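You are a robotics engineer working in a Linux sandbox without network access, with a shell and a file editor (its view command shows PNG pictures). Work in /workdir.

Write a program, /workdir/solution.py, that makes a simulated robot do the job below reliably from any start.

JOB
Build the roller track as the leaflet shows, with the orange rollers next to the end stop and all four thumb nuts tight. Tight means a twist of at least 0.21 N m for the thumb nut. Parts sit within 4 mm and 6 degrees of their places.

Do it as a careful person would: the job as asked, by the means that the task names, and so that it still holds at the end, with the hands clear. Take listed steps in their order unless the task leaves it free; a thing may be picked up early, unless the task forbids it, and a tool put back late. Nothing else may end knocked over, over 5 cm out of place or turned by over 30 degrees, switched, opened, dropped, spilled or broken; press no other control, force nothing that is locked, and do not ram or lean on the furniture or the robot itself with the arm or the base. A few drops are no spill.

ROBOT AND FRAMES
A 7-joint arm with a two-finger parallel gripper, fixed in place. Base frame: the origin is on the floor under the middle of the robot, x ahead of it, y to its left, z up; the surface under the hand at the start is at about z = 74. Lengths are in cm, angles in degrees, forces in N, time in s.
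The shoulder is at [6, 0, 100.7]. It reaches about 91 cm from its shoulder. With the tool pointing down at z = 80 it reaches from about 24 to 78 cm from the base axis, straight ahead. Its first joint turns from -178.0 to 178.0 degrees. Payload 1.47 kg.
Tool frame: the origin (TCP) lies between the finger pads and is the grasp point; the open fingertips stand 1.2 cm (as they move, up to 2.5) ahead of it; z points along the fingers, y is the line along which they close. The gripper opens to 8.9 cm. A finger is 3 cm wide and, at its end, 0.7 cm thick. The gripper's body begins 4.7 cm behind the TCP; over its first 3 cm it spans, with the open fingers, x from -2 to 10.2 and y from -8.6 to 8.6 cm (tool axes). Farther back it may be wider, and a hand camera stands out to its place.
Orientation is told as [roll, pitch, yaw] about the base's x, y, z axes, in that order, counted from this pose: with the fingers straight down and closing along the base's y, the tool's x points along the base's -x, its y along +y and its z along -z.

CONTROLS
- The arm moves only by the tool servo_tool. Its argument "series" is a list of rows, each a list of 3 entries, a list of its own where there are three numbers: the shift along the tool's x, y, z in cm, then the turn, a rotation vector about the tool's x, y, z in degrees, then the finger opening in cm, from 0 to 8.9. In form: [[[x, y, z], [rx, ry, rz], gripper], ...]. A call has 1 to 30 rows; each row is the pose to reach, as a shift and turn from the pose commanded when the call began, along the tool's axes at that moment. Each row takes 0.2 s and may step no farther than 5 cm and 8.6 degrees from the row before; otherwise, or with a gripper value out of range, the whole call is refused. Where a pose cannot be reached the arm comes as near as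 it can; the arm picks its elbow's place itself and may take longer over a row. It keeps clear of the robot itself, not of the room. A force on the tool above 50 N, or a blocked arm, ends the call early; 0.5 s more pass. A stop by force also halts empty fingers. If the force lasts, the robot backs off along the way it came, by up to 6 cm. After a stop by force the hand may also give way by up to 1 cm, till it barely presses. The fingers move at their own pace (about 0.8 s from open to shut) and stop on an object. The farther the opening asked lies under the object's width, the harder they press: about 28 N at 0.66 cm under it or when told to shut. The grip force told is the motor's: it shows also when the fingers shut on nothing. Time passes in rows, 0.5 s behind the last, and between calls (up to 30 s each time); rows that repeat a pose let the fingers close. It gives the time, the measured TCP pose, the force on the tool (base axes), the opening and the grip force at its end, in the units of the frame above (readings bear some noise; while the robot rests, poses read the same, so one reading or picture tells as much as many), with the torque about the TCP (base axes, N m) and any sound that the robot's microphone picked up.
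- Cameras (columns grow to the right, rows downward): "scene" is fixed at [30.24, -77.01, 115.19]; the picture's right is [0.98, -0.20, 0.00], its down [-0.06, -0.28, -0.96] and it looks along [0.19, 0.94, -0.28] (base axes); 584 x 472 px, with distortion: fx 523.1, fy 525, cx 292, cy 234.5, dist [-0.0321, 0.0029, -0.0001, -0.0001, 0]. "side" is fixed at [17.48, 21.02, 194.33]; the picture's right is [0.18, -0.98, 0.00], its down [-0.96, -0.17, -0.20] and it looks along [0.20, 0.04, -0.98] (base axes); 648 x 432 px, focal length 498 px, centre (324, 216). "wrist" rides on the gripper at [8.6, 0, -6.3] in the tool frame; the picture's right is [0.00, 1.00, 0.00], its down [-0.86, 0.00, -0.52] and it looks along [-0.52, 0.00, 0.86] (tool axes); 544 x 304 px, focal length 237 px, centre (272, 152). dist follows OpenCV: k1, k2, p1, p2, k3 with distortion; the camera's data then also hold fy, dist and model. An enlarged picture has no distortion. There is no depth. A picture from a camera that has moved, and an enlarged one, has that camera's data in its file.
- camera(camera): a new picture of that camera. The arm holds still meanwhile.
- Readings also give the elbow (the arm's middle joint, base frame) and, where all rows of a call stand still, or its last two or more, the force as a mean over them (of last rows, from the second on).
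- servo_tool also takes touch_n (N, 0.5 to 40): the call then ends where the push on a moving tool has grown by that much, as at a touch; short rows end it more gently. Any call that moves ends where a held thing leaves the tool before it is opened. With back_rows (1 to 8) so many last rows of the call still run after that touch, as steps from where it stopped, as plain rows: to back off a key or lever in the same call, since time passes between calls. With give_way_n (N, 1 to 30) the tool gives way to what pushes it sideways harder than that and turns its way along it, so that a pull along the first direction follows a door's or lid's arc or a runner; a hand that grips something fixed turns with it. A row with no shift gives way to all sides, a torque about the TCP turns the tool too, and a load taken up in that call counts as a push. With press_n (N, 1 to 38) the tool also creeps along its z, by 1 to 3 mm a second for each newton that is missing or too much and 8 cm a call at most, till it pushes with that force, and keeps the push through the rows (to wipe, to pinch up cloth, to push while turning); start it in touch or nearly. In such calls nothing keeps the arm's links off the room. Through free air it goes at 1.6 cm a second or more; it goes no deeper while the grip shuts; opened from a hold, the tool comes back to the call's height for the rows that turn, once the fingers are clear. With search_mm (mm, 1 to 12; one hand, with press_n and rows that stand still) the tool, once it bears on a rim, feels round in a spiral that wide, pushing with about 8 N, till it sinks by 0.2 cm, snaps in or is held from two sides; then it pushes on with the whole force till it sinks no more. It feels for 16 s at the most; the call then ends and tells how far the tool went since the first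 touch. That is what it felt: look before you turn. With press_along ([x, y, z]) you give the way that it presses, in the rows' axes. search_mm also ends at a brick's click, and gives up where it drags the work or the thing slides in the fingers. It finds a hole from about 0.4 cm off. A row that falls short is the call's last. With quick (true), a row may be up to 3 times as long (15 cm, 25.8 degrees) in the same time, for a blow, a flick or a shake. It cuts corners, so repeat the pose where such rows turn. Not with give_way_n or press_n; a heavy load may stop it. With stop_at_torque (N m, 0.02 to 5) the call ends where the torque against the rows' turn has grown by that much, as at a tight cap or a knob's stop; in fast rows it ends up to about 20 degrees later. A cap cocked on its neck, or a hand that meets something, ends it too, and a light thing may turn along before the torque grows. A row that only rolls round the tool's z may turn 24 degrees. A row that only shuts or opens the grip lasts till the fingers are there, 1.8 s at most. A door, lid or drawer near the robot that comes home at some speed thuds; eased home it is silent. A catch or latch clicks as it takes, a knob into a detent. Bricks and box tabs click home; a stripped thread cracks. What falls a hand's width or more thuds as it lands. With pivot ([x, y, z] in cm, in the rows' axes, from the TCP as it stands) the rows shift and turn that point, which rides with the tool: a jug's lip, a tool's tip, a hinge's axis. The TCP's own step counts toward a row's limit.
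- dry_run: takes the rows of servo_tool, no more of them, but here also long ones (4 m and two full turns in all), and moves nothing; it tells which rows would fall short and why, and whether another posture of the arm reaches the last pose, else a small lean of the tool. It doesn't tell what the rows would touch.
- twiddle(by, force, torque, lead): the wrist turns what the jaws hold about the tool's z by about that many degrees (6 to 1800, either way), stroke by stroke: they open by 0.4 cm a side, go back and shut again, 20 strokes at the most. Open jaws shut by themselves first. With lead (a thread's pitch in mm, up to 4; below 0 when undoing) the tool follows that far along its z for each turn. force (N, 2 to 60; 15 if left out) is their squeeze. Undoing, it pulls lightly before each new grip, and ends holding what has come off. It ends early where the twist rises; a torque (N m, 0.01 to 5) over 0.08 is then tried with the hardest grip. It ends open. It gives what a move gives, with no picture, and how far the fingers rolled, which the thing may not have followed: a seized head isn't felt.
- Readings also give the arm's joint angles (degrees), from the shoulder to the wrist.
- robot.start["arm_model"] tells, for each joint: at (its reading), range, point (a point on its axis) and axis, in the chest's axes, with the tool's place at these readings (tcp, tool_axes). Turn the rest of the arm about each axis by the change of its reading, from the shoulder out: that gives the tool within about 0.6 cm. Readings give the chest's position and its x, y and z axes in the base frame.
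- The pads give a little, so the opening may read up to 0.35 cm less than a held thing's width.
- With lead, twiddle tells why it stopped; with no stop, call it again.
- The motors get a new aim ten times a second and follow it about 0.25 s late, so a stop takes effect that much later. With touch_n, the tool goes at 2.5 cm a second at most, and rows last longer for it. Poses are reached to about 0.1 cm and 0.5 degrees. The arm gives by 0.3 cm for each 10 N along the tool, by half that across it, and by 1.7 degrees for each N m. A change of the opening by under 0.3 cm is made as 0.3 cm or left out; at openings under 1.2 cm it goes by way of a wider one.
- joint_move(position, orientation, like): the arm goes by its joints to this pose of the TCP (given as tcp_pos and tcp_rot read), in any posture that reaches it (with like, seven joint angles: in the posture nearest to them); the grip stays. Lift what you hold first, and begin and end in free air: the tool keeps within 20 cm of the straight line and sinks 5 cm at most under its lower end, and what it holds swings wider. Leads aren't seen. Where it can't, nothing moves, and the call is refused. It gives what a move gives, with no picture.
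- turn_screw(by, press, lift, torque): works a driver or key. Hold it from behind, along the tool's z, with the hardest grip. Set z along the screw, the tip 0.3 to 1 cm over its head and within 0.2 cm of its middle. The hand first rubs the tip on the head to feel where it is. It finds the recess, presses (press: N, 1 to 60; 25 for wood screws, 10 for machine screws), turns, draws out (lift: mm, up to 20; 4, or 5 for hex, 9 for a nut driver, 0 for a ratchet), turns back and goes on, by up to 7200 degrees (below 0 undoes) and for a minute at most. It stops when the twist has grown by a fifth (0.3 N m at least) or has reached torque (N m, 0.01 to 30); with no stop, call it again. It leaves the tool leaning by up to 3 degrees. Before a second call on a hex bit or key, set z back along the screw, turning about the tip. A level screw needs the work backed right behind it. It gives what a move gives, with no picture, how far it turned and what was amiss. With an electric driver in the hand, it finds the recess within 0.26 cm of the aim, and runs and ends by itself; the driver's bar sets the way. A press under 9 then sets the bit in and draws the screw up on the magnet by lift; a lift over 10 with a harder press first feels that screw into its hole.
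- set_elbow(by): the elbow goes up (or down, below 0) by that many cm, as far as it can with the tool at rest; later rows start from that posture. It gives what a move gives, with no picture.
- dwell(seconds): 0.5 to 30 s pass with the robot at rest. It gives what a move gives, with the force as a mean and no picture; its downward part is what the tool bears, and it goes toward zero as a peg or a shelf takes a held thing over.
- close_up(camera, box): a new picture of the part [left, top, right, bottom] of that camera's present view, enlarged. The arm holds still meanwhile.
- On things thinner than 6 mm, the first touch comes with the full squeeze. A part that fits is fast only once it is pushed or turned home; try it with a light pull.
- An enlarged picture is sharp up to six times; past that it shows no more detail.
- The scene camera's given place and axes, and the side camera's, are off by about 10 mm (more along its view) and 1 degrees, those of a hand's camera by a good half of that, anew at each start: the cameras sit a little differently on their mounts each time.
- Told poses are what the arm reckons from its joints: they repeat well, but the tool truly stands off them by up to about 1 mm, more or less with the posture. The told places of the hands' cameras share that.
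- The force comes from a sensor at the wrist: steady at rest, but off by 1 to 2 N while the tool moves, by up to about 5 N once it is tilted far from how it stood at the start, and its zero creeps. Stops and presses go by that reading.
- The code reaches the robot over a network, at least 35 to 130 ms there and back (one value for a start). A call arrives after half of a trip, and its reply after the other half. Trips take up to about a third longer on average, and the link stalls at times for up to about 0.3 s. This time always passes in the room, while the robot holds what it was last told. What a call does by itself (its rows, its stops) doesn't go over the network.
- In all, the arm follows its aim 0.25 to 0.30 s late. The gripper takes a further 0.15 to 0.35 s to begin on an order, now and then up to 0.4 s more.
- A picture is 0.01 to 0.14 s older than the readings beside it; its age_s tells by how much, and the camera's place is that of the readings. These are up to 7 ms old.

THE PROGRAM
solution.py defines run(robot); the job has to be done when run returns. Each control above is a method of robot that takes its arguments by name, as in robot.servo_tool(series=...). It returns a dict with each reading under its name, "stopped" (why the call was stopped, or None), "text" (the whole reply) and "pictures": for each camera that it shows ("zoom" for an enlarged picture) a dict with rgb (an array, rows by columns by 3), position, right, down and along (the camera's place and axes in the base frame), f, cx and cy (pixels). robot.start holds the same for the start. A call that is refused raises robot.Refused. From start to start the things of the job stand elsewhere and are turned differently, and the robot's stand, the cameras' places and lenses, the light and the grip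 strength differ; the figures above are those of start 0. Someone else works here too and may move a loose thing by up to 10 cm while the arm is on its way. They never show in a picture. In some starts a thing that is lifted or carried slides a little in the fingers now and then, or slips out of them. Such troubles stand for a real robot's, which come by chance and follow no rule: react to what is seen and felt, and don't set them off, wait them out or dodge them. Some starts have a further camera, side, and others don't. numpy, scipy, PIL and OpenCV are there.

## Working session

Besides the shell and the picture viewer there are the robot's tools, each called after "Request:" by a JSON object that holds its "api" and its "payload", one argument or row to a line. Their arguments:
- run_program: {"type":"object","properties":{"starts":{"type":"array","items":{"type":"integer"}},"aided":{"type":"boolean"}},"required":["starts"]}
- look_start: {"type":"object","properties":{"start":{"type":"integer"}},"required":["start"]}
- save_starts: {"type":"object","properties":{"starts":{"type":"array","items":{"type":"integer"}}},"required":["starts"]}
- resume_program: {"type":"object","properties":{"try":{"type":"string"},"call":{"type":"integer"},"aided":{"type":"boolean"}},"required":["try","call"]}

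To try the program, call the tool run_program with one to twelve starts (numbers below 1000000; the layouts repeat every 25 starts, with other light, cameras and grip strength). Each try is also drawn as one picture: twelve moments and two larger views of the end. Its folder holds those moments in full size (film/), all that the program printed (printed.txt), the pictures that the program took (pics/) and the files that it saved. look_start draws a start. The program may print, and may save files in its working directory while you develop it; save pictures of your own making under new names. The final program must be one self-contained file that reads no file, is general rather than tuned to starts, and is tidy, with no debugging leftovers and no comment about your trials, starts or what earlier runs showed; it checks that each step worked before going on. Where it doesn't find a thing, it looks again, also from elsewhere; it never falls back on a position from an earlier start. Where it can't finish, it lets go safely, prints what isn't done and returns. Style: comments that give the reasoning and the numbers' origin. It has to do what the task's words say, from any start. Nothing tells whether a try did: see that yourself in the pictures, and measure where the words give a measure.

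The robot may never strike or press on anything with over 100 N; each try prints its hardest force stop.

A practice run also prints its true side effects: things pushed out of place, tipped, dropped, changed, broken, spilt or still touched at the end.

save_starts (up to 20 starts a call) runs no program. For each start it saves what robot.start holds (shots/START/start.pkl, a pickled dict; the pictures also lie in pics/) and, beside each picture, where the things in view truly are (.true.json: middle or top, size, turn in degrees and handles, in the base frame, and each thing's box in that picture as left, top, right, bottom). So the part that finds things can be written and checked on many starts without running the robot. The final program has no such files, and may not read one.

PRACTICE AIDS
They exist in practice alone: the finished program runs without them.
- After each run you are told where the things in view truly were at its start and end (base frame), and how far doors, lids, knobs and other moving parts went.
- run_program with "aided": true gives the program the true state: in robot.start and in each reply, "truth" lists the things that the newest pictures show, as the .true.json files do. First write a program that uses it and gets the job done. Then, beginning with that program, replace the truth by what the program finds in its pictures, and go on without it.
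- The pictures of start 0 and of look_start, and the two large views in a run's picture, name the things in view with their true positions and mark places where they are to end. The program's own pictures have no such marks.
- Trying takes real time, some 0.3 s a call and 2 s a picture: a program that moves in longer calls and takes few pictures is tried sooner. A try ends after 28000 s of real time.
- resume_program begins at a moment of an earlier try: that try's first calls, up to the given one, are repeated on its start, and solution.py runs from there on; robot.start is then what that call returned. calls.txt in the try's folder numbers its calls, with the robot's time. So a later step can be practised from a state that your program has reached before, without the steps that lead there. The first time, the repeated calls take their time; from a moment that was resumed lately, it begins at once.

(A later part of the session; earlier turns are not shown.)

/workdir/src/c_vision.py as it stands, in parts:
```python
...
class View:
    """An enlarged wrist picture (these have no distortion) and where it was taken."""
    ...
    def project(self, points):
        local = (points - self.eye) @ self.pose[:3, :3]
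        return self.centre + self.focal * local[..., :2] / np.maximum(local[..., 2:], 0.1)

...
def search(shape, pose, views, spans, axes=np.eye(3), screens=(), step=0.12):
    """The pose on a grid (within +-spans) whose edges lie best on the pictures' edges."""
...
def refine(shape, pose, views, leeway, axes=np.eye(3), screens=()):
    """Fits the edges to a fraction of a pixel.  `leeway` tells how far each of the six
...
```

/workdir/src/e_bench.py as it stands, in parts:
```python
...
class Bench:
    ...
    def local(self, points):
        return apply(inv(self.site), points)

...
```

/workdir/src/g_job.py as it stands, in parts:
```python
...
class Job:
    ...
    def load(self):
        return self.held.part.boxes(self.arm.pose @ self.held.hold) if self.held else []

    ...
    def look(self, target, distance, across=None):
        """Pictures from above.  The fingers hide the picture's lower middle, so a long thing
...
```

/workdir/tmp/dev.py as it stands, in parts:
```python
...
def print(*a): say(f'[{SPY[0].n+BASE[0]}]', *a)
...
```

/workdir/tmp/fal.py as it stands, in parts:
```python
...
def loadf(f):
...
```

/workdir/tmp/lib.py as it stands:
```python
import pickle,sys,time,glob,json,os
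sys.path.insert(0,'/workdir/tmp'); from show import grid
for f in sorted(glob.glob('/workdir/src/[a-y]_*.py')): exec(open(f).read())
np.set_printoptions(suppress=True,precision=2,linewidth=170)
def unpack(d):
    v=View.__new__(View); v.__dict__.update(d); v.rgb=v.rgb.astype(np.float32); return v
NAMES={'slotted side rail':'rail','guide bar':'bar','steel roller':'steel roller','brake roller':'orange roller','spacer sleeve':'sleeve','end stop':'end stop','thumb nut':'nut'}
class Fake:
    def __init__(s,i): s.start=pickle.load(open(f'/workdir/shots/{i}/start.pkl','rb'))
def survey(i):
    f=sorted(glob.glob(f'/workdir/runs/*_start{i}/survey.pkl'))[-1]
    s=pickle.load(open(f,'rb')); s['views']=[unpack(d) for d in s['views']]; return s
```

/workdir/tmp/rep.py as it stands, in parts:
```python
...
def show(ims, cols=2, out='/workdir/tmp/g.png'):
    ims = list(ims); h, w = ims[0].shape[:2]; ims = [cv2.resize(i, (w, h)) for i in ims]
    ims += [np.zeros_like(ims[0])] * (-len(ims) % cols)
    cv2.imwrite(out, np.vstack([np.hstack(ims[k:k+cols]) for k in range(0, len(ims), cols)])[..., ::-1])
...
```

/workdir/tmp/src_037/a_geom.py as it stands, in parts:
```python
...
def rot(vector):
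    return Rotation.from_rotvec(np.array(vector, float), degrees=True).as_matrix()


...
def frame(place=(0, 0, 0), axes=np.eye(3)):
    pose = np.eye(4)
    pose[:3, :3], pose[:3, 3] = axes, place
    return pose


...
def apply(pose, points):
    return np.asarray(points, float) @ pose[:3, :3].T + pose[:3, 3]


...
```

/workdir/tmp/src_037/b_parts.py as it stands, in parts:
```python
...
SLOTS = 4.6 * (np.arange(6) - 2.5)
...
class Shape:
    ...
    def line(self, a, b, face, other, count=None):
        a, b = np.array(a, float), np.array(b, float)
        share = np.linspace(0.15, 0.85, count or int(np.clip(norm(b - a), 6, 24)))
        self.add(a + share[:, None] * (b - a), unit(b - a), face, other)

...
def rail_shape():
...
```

```bash
cd /workdir; cat tmp/dev.py tmp/x0.py tmp/inj.py tmp/x4.py tmp/fal.py tmp/ed.py tmp/x5.py
```

```text
# ================= development harness
import pickle, time, os, traceback
np.set_printoptions(suppress=True, precision=2, linewidth=200)
NAMES={'slotted side rail':'rail','guide bar':'bar','steel roller':'steel roller','brake roller':'orange roller','spacer sleeve':'sleeve','end stop':'end stop','thumb nut':'nut'}
import builtins
LOG = open('log.txt', 'w')
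def log(*a): builtins.print(*a, file=LOG, flush=True)
def say(*a): log('SAY', *a); builtins.print(*a)
def print(*a): say(f'[{SPY[0].n+BASE[0]}]', *a)
class Spy:
    def __init__(s, robot):
        s.r = robot; s.start = robot.start; s.Refused = robot.Refused; s.n = 0; s.truth = None; s.job = None; s.t = 0
    def __getattr__(s, k):
        f = getattr(s.r, k)
        def call(**kw):
            r = f(**kw); s.n += 1
            if r.get('truth') is not None: s.truth = r['truth']
            if 'tcp_pos' in r:
                s.t = r['time_s']
                P = s.job.bench.plate if s.job else None
                p = np.array(r['tcp_pos']) if P is None else apply(inv(P), r['tcp_pos'])
                o = {a: b for a, b in kw.items() if a not in ('series','position','orientation','like','press_along')}
                extra = [l.split('; the commanded')[0] for l in r['text'].split('\n') if not l.startswith('joints allow') and l.split(':')[0] not in ('time_s','mean force','tcp_pos','tcp_rot','force','moment','gripper_width','grip_force','joint angles','elbow','chest position','chest axes')]
                log(f"  #{s.n+BASE[0]} t{s.t:.0f} {k[:5]} {len(kw.get('series', []))} {o or ''} p{p} F{r['force']} M{r['moment']} w{r['gripper_width']} g{r['grip_force']} J{np.round(r['joint angles']).astype(int).tolist()}", '|'.join(extra)[:260])
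                if 'heard' in r['text']: say(f'[{s.n+BASE[0]}]', [l for l in extra if 'heard' in l])
            return r
        return call
def pv(pose): return f'{pose[:3,3]} {rotvec(pose[:3,:3])}'
def overlay(tag, shape, pose, view):
    im = view.rgb.astype(np.uint8).copy()
    im = cv2.resize(im, None, fx=1.5, fy=1.5)
    for p in view.edges(shape, pose, [])[1]: cv2.circle(im, tuple(((p + 0.5) * 1.5).astype(int)), 1, (0, 255, 0), -1)
    cv2.imwrite(f'ov_{SPY[0].n+BASE[0]:04d}_{tag}.jpg', im[..., ::-1])
def wrapm(cls, name, after=None, before=None):
    f = getattr(cls, name)
    def g(self, *a, **k):
        if before: before(self, *a, **k)
        t = time.process_time()
        r = f(self, *a, **k)
        CPU[0] = time.process_time() - t
        if after: after(self, r, *a, **k)
        return r
    setattr(cls, name, g)
SPY = [None]; LAST = [None]; CPU = [0]; BASE = [0]
wrapm(Arm, 'close_up', lambda s, r, *a: LAST.__setitem__(0, r))
def true_of(name, place):
    T = [t for t in (SPY[0].truth or []) if NAMES.get(t['name']) == name]
    if not T: return ''
    t = min(T, key=lambda t: norm(np.array(t['centre']) - place))
    return f"TRUE{np.array(t['centre']) - place} yaw{t['yaw']} tilt{t['tilt']}" if norm(np.array(t['centre']) - place) < 3 or name != 'nut' else ''
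def _insp(s, r):
    g = s.held; d = inv(g.hold) @ r[0] @ g.bias
    log('INSPECT', g.part.name, pv(d), f'q{r[1]:.2f}', true_of(g.part.name, (LAST[0].tool @ g.hold)[:3,3]))
    overlay('hand', SHAPES[g.part.name], LAST[0].tool @ r[0], LAST[0])
wrapm(Job, 'sight_in_hand', _insp)
def _meas(s, r, part, views, rise=0, **k):
    if len(views) == 1:
        log('MEASURE', part.name, 'fitted' if part.fitted else 'loose', pv(inv(part.pose) @ r[0]), f'q{r[1]:.2f}', true_of(part.name, part.place))
        overlay('seat' if part.fitted else 'hover', part.shape, r[0], views[0])
wrapm(Bench, 'measure', _meas)
wrapm(Bench, 'recognise', lambda s, r, v: log('RECOGNISE', len(s.parts), f'cpu{CPU[0]:.1f}'))
wrapm(Job, 'lower', lambda s, r, seat, lowest: log('LOWER', f'h{s.height():.2f}', (inv(s.held.end) @ s.arm.pose @ s.held.hold)[:2,3]))
def _plan(s, g, part, *a, **k):
    if g is None: log('PLAN', part.name, 'NONE', f'cpu{CPU[0]:.1f}'); return
    t = inv(g.hold); a = s.arm
    log(f"PLAN {part.name} at {s.bench.local(part.place)} p{np.degrees(np.arcsin(t[2,0])):.0f} tip{apply(t,[0,0,2.5])} r{np.degrees(np.arcsin(g.start[2,1])):.0f}/{np.degrees(np.arcsin(g.end[2,1])):.0f} sw{a.swing(g.start@t):.0f}/{a.swing(g.end@t):.0f} o{g.opening} cpu{CPU[0]:.1f}")
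wrapm(Planner, 'grasp', _plan)
wrapm(Planner, 'errand', lambda s, g, part: log('ERRAND', part.name, g and (g.start[2,2].round(1), g.end[2,2].round(1), s.bench.local(g.start[:3,3]), s.bench.local(g.end[:3,3])), f'cpu{CPU[0]:.1f}'))
wrapm(Planner, 'stroke', lambda s, r, seat: log('STROKE', 4*(len(r)-1), f'p{np.degrees(np.arcsin(r[0][2,0])):.0f} sw{s.arm.swing(r[0]):.0f} cpu{CPU[0]:.1f}'))
def _complete(s, seat):
    log('====', seat.name, s.bench.local(seat.pose[:3,3])); save(s)
wrapm(Job, 'complete', None, _complete)
def save(job):
    r = job.arm.robot
    st = {k: v for k, v in r.start.items() if k != 'truth'}
    b = job.bench
    d = dict(leaflet=b.leaflet, site=b.site, start=st, arm={k: v for k, v in job.arm.__dict__.items() if k != 'robot'}, plate=b.plate, level=b.level, grooves=b.grooves,
             parts=[{k: v for k, v in p.__dict__.items() if k != 'shape'} for p in b.parts])
    pickle.dump(d, open(f'state_{r.n + BASE[0]}.pkl', 'wb')); log('STATE', r.n + BASE[0])
def load(robot, path):
    d = pickle.load(open(path, 'rb')); BASE[0] = int(path.split('_')[-1][:-4])
    spy = Spy(robot); spy.start = d['start']; job = Job(spy); spy.job = job; SPY[0] = spy
    job.arm.__dict__.update(d['arm']); b = job.bench; b.plate, b.level = d['plate'], d['level']
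    b.grooves = d['grooves'] if 'grooves' in d else [shifted(t[0], Z*1.75) for t in d['tray']]
    for p in d['parts']:
        b.parts.append(Part(p['name'], p['pose'])); b.parts[-1].__dict__.update(p)
    b.site = d.get('site', b.plate); b.leaflet = d.get('leaflet', b.site @ frame((0, 19, -0.8))); job.seats = b.seats = leaflet_steps(b.plate)
    for seat in job.seats:
        for p in b.parts:
            if p.fitted and p.name == seat.name and norm(p.place - seat.pose[:3,3]) < 1.2: seat.part = p
    return job
def guarded(f):
    try: f()
    except Exception as e: say('FAILED', repr(e)); log(traceback.format_exc())
def fresh(robot):
    spy = Spy(robot); job = Job(spy); spy.job = job; SPY[0] = spy
    return job
wrapm(Job, 'hook', lambda s, r, seat, tilt: (log('HOOK', tilt, f'h{s.height():.2f}'),))
def _fallen0(s, name, place, views): pickle.dump((name, place, [v.__dict__ for v in views], [p.__dict__ for p in s.parts], s.plate, s.site, s.leaflet, s.grooves, s.level, SPY[0].truth), open(f'fallen_{SPY[0].n+BASE[0]}.pkl', 'wb'))
def _fallen(s, r, name, place, views):
    p = s.parts[-1]
    if p.askew:
        say('FALLEN', name, pv(inv(s.site) @ p.pose), true_of(name, p.place), f'cpu{CPU[0]:.0f}')
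        for k, v in enumerate(views): overlay(f'fallen{k}', p.shape, p.pose, v)
    else: say('FALLEN none', f'cpu{CPU[0]:.0f}')
wrapm(Bench, 'recognise_fallen', _fallen, _fallen0)
def _tight(s, r, seat, least): log('TIGHT', s.bench.local(seat.pose[:3,3]), round(seat.twist, 2))
wrapm(Job, 'pull_tight', _tight)

_refine = refine
LASTFIT = [None]
def refine(shape, pose, views, leeway, *a, **k):
    r = _refine(shape, pose, views, leeway, *a, **k); LASTFIT[0] = shape, r, views
    return r
def _track(s, r, views, screens=(), anywhere=False):
    shape, (pose, q), _ = LASTFIT[0]; P = s.plate
    log('TRACK', 'wide' * anywhere, pv(inv(P) @ pose), f'q{q:.2f} max{min(r[1], 99):.2f} cpu{CPU[0]:.1f}')
    if r[1] > 0.25: overlay('track', shape, pose, views[0])
wrapm(Bench, 'see_track', _track)
wrapm(Bench, 'move_track', lambda s, r, pose: log('MOVED'))
wrapm(Bench, 'locate_leaflet', lambda s, r, v: log('LEAFLET', pv(inv(s.site) @ s.leaflet), LASTFIT[0][1][1]))
_check = Job.check
def check(s, seat):
    part = seat.part
    try: return _check(s, seat)
    finally:
        shape, (pose, q), views = LASTFIT[0]
        log('MEASURE', part.name, 'fitted', pv(inv(part.pose) @ pose), f'q{q:.2f}', len(views), true_of(part.name, part.place))
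        overlay('seat', shape, pose, views[0])
Job.check = check
def run(robot):
    guarded(fresh(robot).run)
def inject(job, names, seed, lo=0.3, hi=1.0):
    rng = np.random.default_rng(seed); done = set(); hover = job.hover; arm = job.arm
    def dropping(seat):
        if seat.name not in names or id(seat) in done: return hover(seat)
        done.add(id(seat)); goal = job.tool_over(seat.rise + 0.7)[0]; arm.raise_elbow()
        poses = arm.path(job.aloft(arm.aim)[1:] + job.aloft(goal)[::-1], 2.5)
        k = int(rng.uniform(lo, hi) * len(poses)); share = k / len(poses)
        if k > 24: arm.follow(poses[:k - 24]); poses, k = poses[k - 24:], 24
        poses = (poses + [poses[-1]] * 5)[:k + 4]; rows = []
        for j, pose in enumerate(poses):
            c = inv(arm.aim) @ pose; rows.append([c[:3, 3].tolist(), rotvec(c[:3, :3]).tolist(), 0.0 if j < k - 1 else job.held.width + 0.7])
        arm.reading = arm.robot.servo_tool(series=rows); arm.aim = arm.pose; arm.opening = job.held.width + 0.7
        arm.reading = arm.robot.dwell(seconds=1)
        say('DROP', seat.name, f'{share:.2f}', job.bench.local((arm.pose @ job.held.hold)[:3, 3]))
        raise Trouble('dropped')
    job.hover = dropping
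def seed_of(robot): return int(robot.start['pictures']['wrist']['rgb'].astype(int).sum())
def inject(job, names, seed, lo=0.3, hi=1.0):
    rng = np.random.default_rng(seed); done = set(); hover = job.hover; arm = job.arm
    def dropping(seat):
        if seat.name not in names or id(seat) in done: return hover(seat)
        done.add(id(seat)); goal = job.tool_over(seat.rise + 0.7)[0]; arm.raise_elbow()
        poses = arm.path(job.aloft(arm.aim)[1:] + job.aloft(goal)[::-1], 2.5)
        k = int(rng.uniform(lo, hi) * len(poses)); share = k / len(poses)
        if k > 24: arm.follow(poses[:k - 24]); poses, k = poses[k - 24:], 24
        poses = (poses + [poses[-1]] * 5)[:k + 4]; rows = []
        for j, pose in enumerate(poses):
            c = inv(arm.aim) @ pose; rows.append([c[:3, 3].tolist(), rotvec(c[:3, :3]).tolist(), 0.0 if j < k - 1 else job.held.width + 0.7])
        arm.reading = arm.robot.servo_tool(series=rows); arm.aim = arm.pose; arm.opening = job.held.width + 0.7
        arm.reading = arm.robot.dwell(seconds=1)
        say('DROP', seat.name, f'{share:.2f}', job.bench.local((arm.pose @ job.held.hold)[:3, 3]))
        raise Trouble('dropped')
    job.hover = dropping
def seed_of(robot): return int(robot.start['pictures']['wrist']['rgb'].astype(int).sum())
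def run(robot):
    job = fresh(robot); inject(job, ROLLERS, seed_of(robot), 0.35)
    def go():
        job.persist(job.bench.locate_plate); job.persist(job.survey)
        for seat in job.bench.seats[:8]: job.persist(job.complete, seat)
        say('ALL IN')
    guarded(go); job.park()
exec(open('/workdir/tmp/rep.py').read())
def loadf(f):
    name, place, vs, parts, plate, site, leaflet, grooves, level, truth = pickle.load(open(f,'rb'))
    b = Bench(None); b.plate, b.site, b.leaflet, b.grooves, b.level = plate, site, leaflet, grooves, level
    for p in parts: b.parts.append(Part(p['name'], p['pose'])); b.parts[-1].__dict__.update(p)
    views=[]
    for d in vs: v = View.__new__(View); v.__dict__.update(d); views.append(v)
    T=[t for t in truth if NAMES.get(t['name'])==name and all(norm(np.array(t['centre'])-p.place)>0.7 for p in b.parts)]
    return b,name,place,views,T
def sub(f,*pairs):
    f='/workdir/'+f; s=open(f).read()
    for a,b in pairs:
        assert a in s,(f,a)
        s=s.replace(a,b)
    open(f,'w').write(s)
def between(f,a,b,new):
    f='/workdir/'+f; s=open(f).read(); i=s.index(a); j=s.index(b,i) if b else len(s)
    open(f,'w').write(s[:i]+new+s[j:])
def run(robot):
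    job = load(robot, '/workdir/runs/040_start80/state_139.pkl')
    arm, bench = job.arm, job.bench
    def go():
        c = np.array([63.4, 17.9, 76.0]); arm.opening = 4.5
        for k, (d, sw, p) in enumerate(((16, 90, 31), (16, -90, 10))):
            job.travel(arm.facing(c, d, sw, p))
            v = arm.close_up([(frame(c), np.array([3.5, 2, 1]))]); cv2.imwrite(f'slot{k}.png', v.rgb[..., ::-1])
            pickle.dump(v.__dict__, open(f'slot{k}.pkl', 'wb'))
        say([t for t in SPY[0].truth if 'rail' in t['name']])
        views = job.look(c, 35, X); pickle.dump([v.__dict__ for v in views], open('look.pkl', 'wb'))
    guarded(go)
```

```bash
cd /workdir; cat tmp/rep.py; ls runs/040_start8{2,3,5,0}/fallen* runs/040_start77/fallen*; cat runs/040_start83/printed.txt | head -40; nproc
```

```text
exec(open('/workdir/tmp/lib.py').read())
import re
class Replay:
    def __init__(s, run):
        s.dir = '/workdir/runs/' + run; s.i = int(run.split('start')[1])
        calls = [l.split() for l in open(s.dir + '/calls.txt') if l[0].isdigit()]
        ups = [int(c[0]) for c in calls if c[3] == 'close_up']
        pics = sorted(glob.glob(s.dir + '/pics/*_zoom.png'), key=lambda f: int(os.path.basename(f).split('_')[0]))
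        ups = ups[len(ups) - len(pics):]
        s.pics = dict(zip(ups, pics)); s.log = open(s.dir + '/log.txt').read().split('\n')
        s.width = {int(m[1]): float(m[2]) for l in s.log if (m := re.match(r'  #(\d+) .* w([\d.]+) g', l))}
        s.states = [(s.log[k-1].split('[')[0][5:].strip(), int(l.split()[1])) for k, l in enumerate(s.log) if l.startswith('STATE')]
        s.truth = {}
        for f in glob.glob(f'/workdir/shots/{s.i % 25}/pics/*.true.json'):
            T = json.load(open(f)); T = T if isinstance(T, list) else T['things']
            for t in T:
                if t['name'] in NAMES: s.truth[tuple(t['centre'])] = t
    def job(s, n):
        d = pickle.load(open(f'{s.dir}/state_{n}.pkl', 'rb'))
        class R: start = d['start']; Refused = KeyError
        job = Job(R()); job.arm.__dict__.update(d['arm']); b = job.bench
        b.plate, b.level, b.grooves = d['plate'], d['level'], d['grooves']
        for p in d['parts']:
            b.parts.append(Part(p['name'], p['pose'])); b.parts[-1].__dict__.update(p)
        b.site = d.get('site', b.plate); b.leaflet = d.get('leaflet', b.site @ frame((0, 19, -0.8))); job.seats = b.seats = leaflet_steps(b.plate); s.arm = job.arm
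        for seat in b.seats:
            for p in b.parts:
                if p.fitted and p.name == seat.name and norm(p.place - seat.pose[:3,3]) < 1.2: seat.part = p
        return job
    def view(s, n):
        p = json.load(open(s.pics[n][:-3] + 'json')); p['rgb'] = cv2.imread(s.pics[n])[..., ::-1]
        return View(p, s.arm.mount, s.arm.tool_to_camera, s.width[max(k for k in s.width if k < n)])
    def after(s, n, count): return [s.view(k) for k in sorted(s.pics) if k > n][:count] if 0 else [s.view(k) for k in [k for k in sorted(s.pics) if k > n][:count]]
    def true(s, name, place):
        T = [np.array(t['centre']) for t in s.truth.values() if NAMES[t['name']] == name]
        return min(T, key=lambda c: norm(c - place))
def draw(view, shape, pose, scale=1.5):
    im = cv2.resize(view.rgb.astype(np.uint8), None, fx=scale, fy=scale)
    for p in view.edges(shape, pose, [])[1]: cv2.circle(im, tuple(((p + 0.5) * scale).astype(int)), 1, (0, 255, 0), -1)
    return im
def show(ims, cols=2, out='/workdir/tmp/g.png'):
    ims = list(ims); h, w = ims[0].shape[:2]; ims = [cv2.resize(i, (w, h)) for i in ims]
    ims += [np.zeros_like(ims[0])] * (-len(ims) % cols)
    cv2.imwrite(out, np.vstack([np.hstack(ims[k:k+cols]) for k in range(0, len(ims), cols)])[..., ::-1])
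def inhand(r):
    """(name, hold, [calls]) for each grasp of a run"""
    out=[]; last=0
    for l in r.log:
        if (m:=re.match(r'  #(\d+) ',l)): last=int(m[1])
        if (m:=re.match(r'PLAN (.*) at .* p(\S+) tip\[(.*?)\]',l)):
            name=m[1]; p=float(m[2]); tip=np.array(m[3].split(),float)
            h=min((w[1] for w in holds(name)), key=lambda h: abs(np.degrees(np.arcsin(inv(h)[2,0]))-p)+norm(apply(inv(h),[0,0,2.5])-tip))
            out.append((name,h,[]))
        if l.startswith('INSPECT') and out:
            n=last+1
            if n in r.pics and n not in out[-1][2]: out[-1][2].append(n)
    return [o for o in out if o[2]]
runs/040_start77/fallen_183.pkl
runs/040_start77/fallen_258.pkl
runs/040_start77/fallen_335.pkl
runs/040_start77/fallen_415.pkl
runs/040_start77/fallen_499.pkl
runs/040_start80/fallen_139.pkl
runs/040_start80/fallen_178.pkl
runs/040_start80/fallen_220.pkl
runs/040_start80/fallen_262.pkl
runs/040_start80/fallen_304.pkl
runs/040_start82/fallen_175.pkl
runs/040_start82/fallen_259.pkl
runs/040_start82/fallen_565.pkl
runs/040_start83/fallen_164.pkl
runs/040_start83/fallen_236.pkl
runs/040_start83/fallen_348.pkl
runs/040_start83/fallen_421.pkl
runs/040_start83/fallen_487.pkl
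runs/040_start83/fallen_554.pkl
runs/040_start83/fallen_637.pkl
DROP steel roller 0.76 [-11.55  -0.02  11.98]
[119] Trouble: dropped
FALLEN none cpu59
DROP steel roller 0.83 [-6.86  0.06  7.63]
[197] Trouble: dropped
FALLEN steel roller [-6.29  0.23  4.12] [  -0.16   -0.31 -106.92] TRUE[-0.03 -0.03 -0.17] yaw-107.0 tilt90 cpu61
[245] Trouble: stopped in row 9: the force on the tool changed by as much as was asked; the commanded pose now lies on the row's line, as far along as the tool got
[256] Trouble: stopped in row 10: the force on the tool changed by as much as was asked; the commanded pose now lies on the row's line, as far along as the tool got
[267] Trouble: stopped in row 10: the force on the tool changed by as much as was asked; the commanded pose now lies on the row's line, as far along as the tool got
[278] Trouble: stopped in row 6: the force on the tool changed by as much as was asked; the commanded pose now lies on the row's line, as far along as the tool got
[309] Trouble: the steel roller is not where it was
FALLEN none cpu70
DROP steel roller 0.44 [12.99 -4.24 11.92]
[380] Trouble: dropped
FALLEN none cpu71
[444] Trouble: the steel roller does not go in
FALLEN none cpu57
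[507] Trouble: the steel roller does not go in
FALLEN none cpu65
[596] Trouble: the steel roller is not in its place
FALLEN steel roller [-1.23 -0.56  4.18] [-6.45  5.97 96.09] TRUE[-0.03  0.04 -0.23] yaw-86.0 tilt98 cpu54
[663] Trouble: the steel roller does not go in
FAILED Trouble('six tries at one step have failed')
2ls: cannot access 'runs/040_start85/fallen*': No such file or directory
```

```bash
cd /workdir; cat > tmp/t50.py <<'E'
exec(open('/workdir/tmp/fal.py').read())
ims=[]
for f in ('040_start83/fallen_164','040_start83/fallen_348'):
    b,name,place,views,T=loadf(f'runs/{f}.pkl')
    print(name, b.local(place), [(b.local(t['centre']),t['yaw'],t['tilt']) for t in T], len(b.parts))
    ims+=[v.rgb.astype(np.uint8) for v in views]
show(ims,3)
E
python3 tmp/t50.py; sed -n '/#245/,+3p' runs/040_start83/log.txt | cut -c1-250; grep -n "PLAN\|SAY" runs/040_start83/log.txt | sed -n 1,30p | cut -c1-200
```

```text
steel roller [-11.55  -0.02   2.7 ] [(array([-3.56, -1.7 ,  3.25]), 84.0, 106)] 18
steel roller [-15.08   0.29   2.7 ] [(array([-1.66, -1.79,  3.15]), 80.0, 105)] 18
  #245 t509 servo 12 {'touch_n': 5} p[-7.15 -2.16  7.62] F[0.2, 0.5, 1.2] M[-0.05, 0.07, -0.01] w3.84 g0.2 J[20, 23, -11, 116, -1, 34, 28] stopped in row 9: the force on the tool changed by as much as was asked
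SAY [245] Trouble: stopped in row 9: the force on the tool changed by as much as was asked; the commanded pose now lies on the row's line, as far along as the tool got
  #246 t511 servo 4  p[-7.12 -2.18  7.66] F[1.6, 0.7, 2.0] M[-0.05, 0.01, 0.03] w4.43 g0.0 J[20, 22, -11, 116, -1, 34, 28] 
  #247 t513 servo 7  p[-7.25 -2.92 11.49] F[-0.2, 0.3, 0.4] M[-0.06, -0.02, 0.0] w4.43 g0.0 J[21, 17, -11, 116, -2, 38, 28] 
29:PLAN rail at [-23.73  -4.64   1.  ] p-0 tip[ 0.   0.  -0.6] r0/0 sw-27/89 o3.2 cpu0.1
51:PLAN rail at [-28.61   4.94   1.  ] p-0 tip[ 0.   0.  -0.6] r0/0 sw-23/89 o3.2 cpu0.0
74:PLAN steel roller at [ 34.69 -10.32   1.35] p-0 tip[ 0.    0.   -0.87] r0/0 sw-66/-12 o3.9000000000000004 cpu0.0
83:SAY DROP steel roller 0.76 [-11.55  -0.02  11.98]
84:SAY [119] Trouble: dropped
105:SAY FALLEN none cpu59
110:PLAN steel roller at [36.72  0.31  1.35] p-0 tip[ 0.    0.   -0.87] r0/0 sw-69/-12 o3.9000000000000004 cpu0.0
131:PLAN steel roller at [37.71  5.6   1.35] p-0 tip[ 0.    0.   -0.87] r5/0 sw-71/-8 o3.9000000000000004 cpu0.6
140:SAY DROP steel roller 0.83 [-6.86  0.06  7.63]
141:SAY [197] Trouble: dropped
156:SAY FALLEN steel roller [-6.29  0.23  4.12] [  -0.16   -0.31 -106.92] TRUE[-0.03 -0.03 -0.17] yaw-107.0 tilt90 cpu61
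161:PLAN steel roller at [-6.29  0.23  4.12] p10 tip[-1.98  0.   -0.14] r-0/0 sw-25/-8 o3.9000000000000004 cpu6.4
166:SAY [245] Trouble: stopped in row 9: the force on the tool changed by as much as was asked; the commanded pose now lies on the row's line, as far along as the tool got
173:PLAN steel roller at [-6.34  0.22  4.12] p-10 tip[-4.02  0.   -0.14] r-0/0 sw-26/-8 o3.9000000000000004 cpu10.8
178:SAY [256] Trouble: stopped in row 10: the force on the tool changed by as much as was asked; the commanded pose now lies on the row's line, as far along as the tool got
185:PLAN steel roller at [-6.36  0.22  4.12] p-30 tip[-3.89  0.    0.18] r5/-5 sw-22/-11 o3.9000000000000004 cpu14.8
190:SAY [267] Trouble: stopped in row 10: the force on the tool changed by as much as was asked; the commanded pose now lies on the row's line, as far along as the tool got
197:PLAN steel roller at [-6.36  0.23  4.12] p5 tip[-3.98  0.   -0.28] r20/10 sw-27/-9 o3.9000000000000004 cpu12.5
202:SAY [278] Trouble: stopped in row 6: the force on the tool changed by as much as was asked; the commanded pose now lies on the row's line, as far along as the tool got
209:PLAN steel roller at [-6.33  0.22  4.12] p15 tip[-1.95  0.   -0.2 ] r-0/-10 sw-25/-6 o3.9000000000000004 cpu14.7
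231:SAY [309] Trouble: the steel roller is not where it was
246:SAY FALLEN none cpu70
251:PLAN steel roller NONE cpu11.4
252:PLAN steel roller at [39.7  16.22  1.35] p20 tip[-5.97  0.   -0.07] r20/0 sw-85/-72 o3.3000000000000003 cpu9.3
270:PLAN steel roller at [ 34.79 -10.29   1.35] p-0 tip[ 0.    0.   -0.87] r0/0 sw-66/-3 o3.9000000000000004 cpu0.1
279:SAY DROP steel roller 0.44 [12.99 -4.24 11.92]
280:SAY [380] Trouble: dropped
297:SAY FALLEN none cpu71
304:PLAN steel roller at [19.28 -6.05  0.55] p-0 tip[ 4.    0.   -0.87] r0/0 sw5/-3 o3.9000000000000004 cpu4.6
321:SAY [444] Trouble: the steel roller does not go in
```

View /workdir/tmp/g.png

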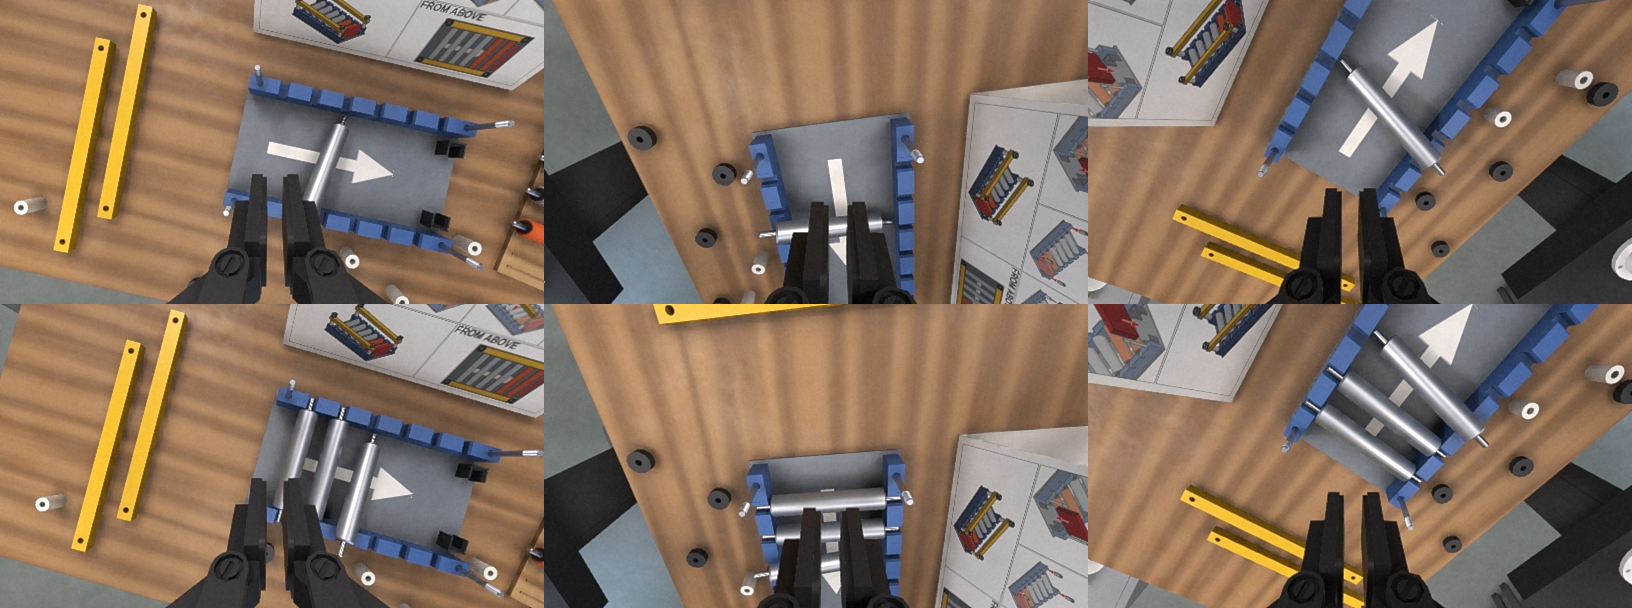

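View /workdir/start0/pics/000_wrist.png

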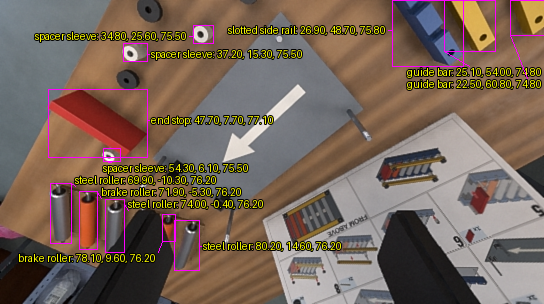

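```bash
cd /workdir; ls runs | sed 's/_start.*//' | sort | uniq -c | tail -22 | tr '\n' ' '; echo; grep -H "not in the fingers\|shifted in the fingers\|heard\|leaves\|left the" runs/0{2,3,4}*/printed.txt | sed 's/printed.txt//; s/runs.//' | cut -c1-170
```

```text
      1 020       1 021       1 022       1 023       1 024       1 025       1 026       1 027       1 028      12 029       1 030       6 031       1 032       8 033       1 034       1 035       1 036       8 037      10 038       1 039       5 040       1 041 
031_start10/:[96] ['heard: thud']
031_start10/:[96] stopped in row 7: the held thing left the tool; the commanded pose is now the measured one
031_start30/:[92] stopped in row 5: the held thing left the tool; the commanded pose is now the measured one
031_start30/:[142] stopped in row 5: the held thing left the tool; the commanded pose is now the measured one
032_start32/:[173] ['heard: thud']
032_start32/:[193] ['heard: thud']
032_start32/:[213] ['heard: thud']
032_start32/:[234] ['heard: thud']
032_start32/:[294] ['heard: thud']
032_start32/:[381] ['heard: thud']
032_start32/:[423] ['heard: thud']
032_start32/:[445] ['heard: thud']
033_start29/:[75] Trouble: stopped in row 4: the held thing left the tool; the commanded pose is now the measured one
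033_start36/:[636] Trouble: stopped in row 5: the held thing left the tool; the commanded pose is now the measured one
034_start36/:[722] Trouble: the nut is not in the fingers
034_start36/:[774] Trouble: the nut is not in the fingers
037_start51/:[100] Trouble: stopped in row 5: the held thing left the tool; the commanded pose is now the measured one
037_start51/:[351] Trouble: stopped in row 4: the held thing left the tool; the commanded pose is now the measured one
038_start53/:[379] Trouble: the bar is not in the fingers
038_start53/:[395] Trouble: stopped in row 5: the held thing left the tool; the commanded pose is now the measured one
038_start54/:[180] Trouble: stopped in row 27: the held thing left the tool; the commanded pose is now the measured one
038_start59/:[78] ['heard: thud']
038_start59/:[78] Trouble: stopped in row 18: the held thing left the tool; the commanded pose is now the measured one
038_start75/:[294] ['heard: thud']
038_start75/:[294] Trouble: stopped in row 10: the held thing left the tool; the commanded pose is now the measured one
040_start80/:[99] ['heard: thud']
040_start80/:[99] Trouble: stopped in row 8: the held thing left the tool; the commanded pose is now the measured one
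040_start82/:[444] ['heard: thud']
```

```bash
cd /workdir; cat > tmp/t51.py <<'E'
exec(open('/workdir/tmp/rep.py').read())
def V(f):
    d=pickle.load(open(f,'rb')); out=[]
    for e in (d if isinstance(d,list) else [d]): v=View.__new__(View); v.__dict__.update(e); out.append(v)
    return out
vs=V('runs/041_start80/slot0.pkl')+V('runs/041_start80/slot1.pkl'); look=V('runs/041_start80/look.pkl')
print(open('runs/041_start80/printed.txt').read()[:900])
def shape(w,d):
    s=rail_shape()
    for x,side in itertools.product(SLOTS,(-1,1)):
        for e in (-1,1): s.line((x+e*w/2,side,1.8-d),(x+e*w/2,side,1.5),side*Y,side*Y)
        s.line((x-w/2,side,1.8-d),(x+w/2,side,1.8-d),side*Y,side*Y)
    return s
best=None
for roll in (90,-90):
    pose=frame([63.4,17.9,75.0],rot(Z*177)@rot(X*roll)); s=shape(0.9,1.3)
    pose=search(s,pose,look,(0.6,0.6,0,0,0,2)); pose,q=refine(s,pose,look,(1,1,0,0,0,2)); print(roll,q,pose[:3,3])
    if best is None or q>best[0]: best=q,pose
pose=best[1]
pose,q=refine(shape(.9,1.3),pose,vs,(1,1,0.3,0,0,1)); print(q,pose)
# rectified top face
ims=[]
for v in vs:
    side=np.sign(pose[2,1]); u,w=np.meshgrid(np.arange(-4,4,0.01),np.arange(2.4,-0.2,-0.01))
    px=v.project(apply(pose,np.dstack([u,np.full(u.shape,side),w]))).astype(np.float32)
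    im=cv2.remap(v.rgb,px,None,cv2.INTER_CUBIC).clip(0,255); im=(255*(im/255)**0.6).astype(np.uint8)
    for x in (-2.3,2.3):
        for e in (-.45,.45): cv2.line(im,(int((x+e+4)*100),0),(int((x+e+4)*100),40),(0,255,0),1); cv2.line(im,(int((x+e+4)*100),210),(int((x+e+4)*100),260),(0,255,0),1)
    for z in (1.8,1.5,0.5,0.4): cv2.line(im,(330,int((2.4-z)*100)),(470,int((2.4-z)*100)),(0,255,0),1)
    ims.append(cv2.resize(im,None,fx=1.6,fy=1.6))
show(ims,1)
E
python3 tmp/t51.py
```

```text
[ WARN:0@85.164] global loadsave.cpp:1063 imwrite_ Unsupported depth image for selected encoder is fallbacked to CV_8U.
[{'name': 'slotted side rail', 'centre': [63.4, 17.9, 75.0], 'size': [33.0, 2.0, 3.6], 'yaw': 177.0, 'tilt': 90, 'foot_top_z': [74.0, 76.0]}, {'name': 'slotted side rail', 'centre': [72.0, -9.0, 76.6], 'size': [33.0, 2.0, 3.6], 'yaw': -90.0, 'tilt': 0, 'foot_top_z': [74.8, 78.4]}]

90 1.0 [63.43 17.89 75.  ]
-90 0.35036496350364965 [63.42 17.88 75.  ]
0.9533333333333334 [[-1.   -0.    0.05 63.38]
 [ 0.05 -0.    1.   17.91]
 [ 0.    1.    0.   74.98]
 [ 0.    0.    0.    1.  ]]
```

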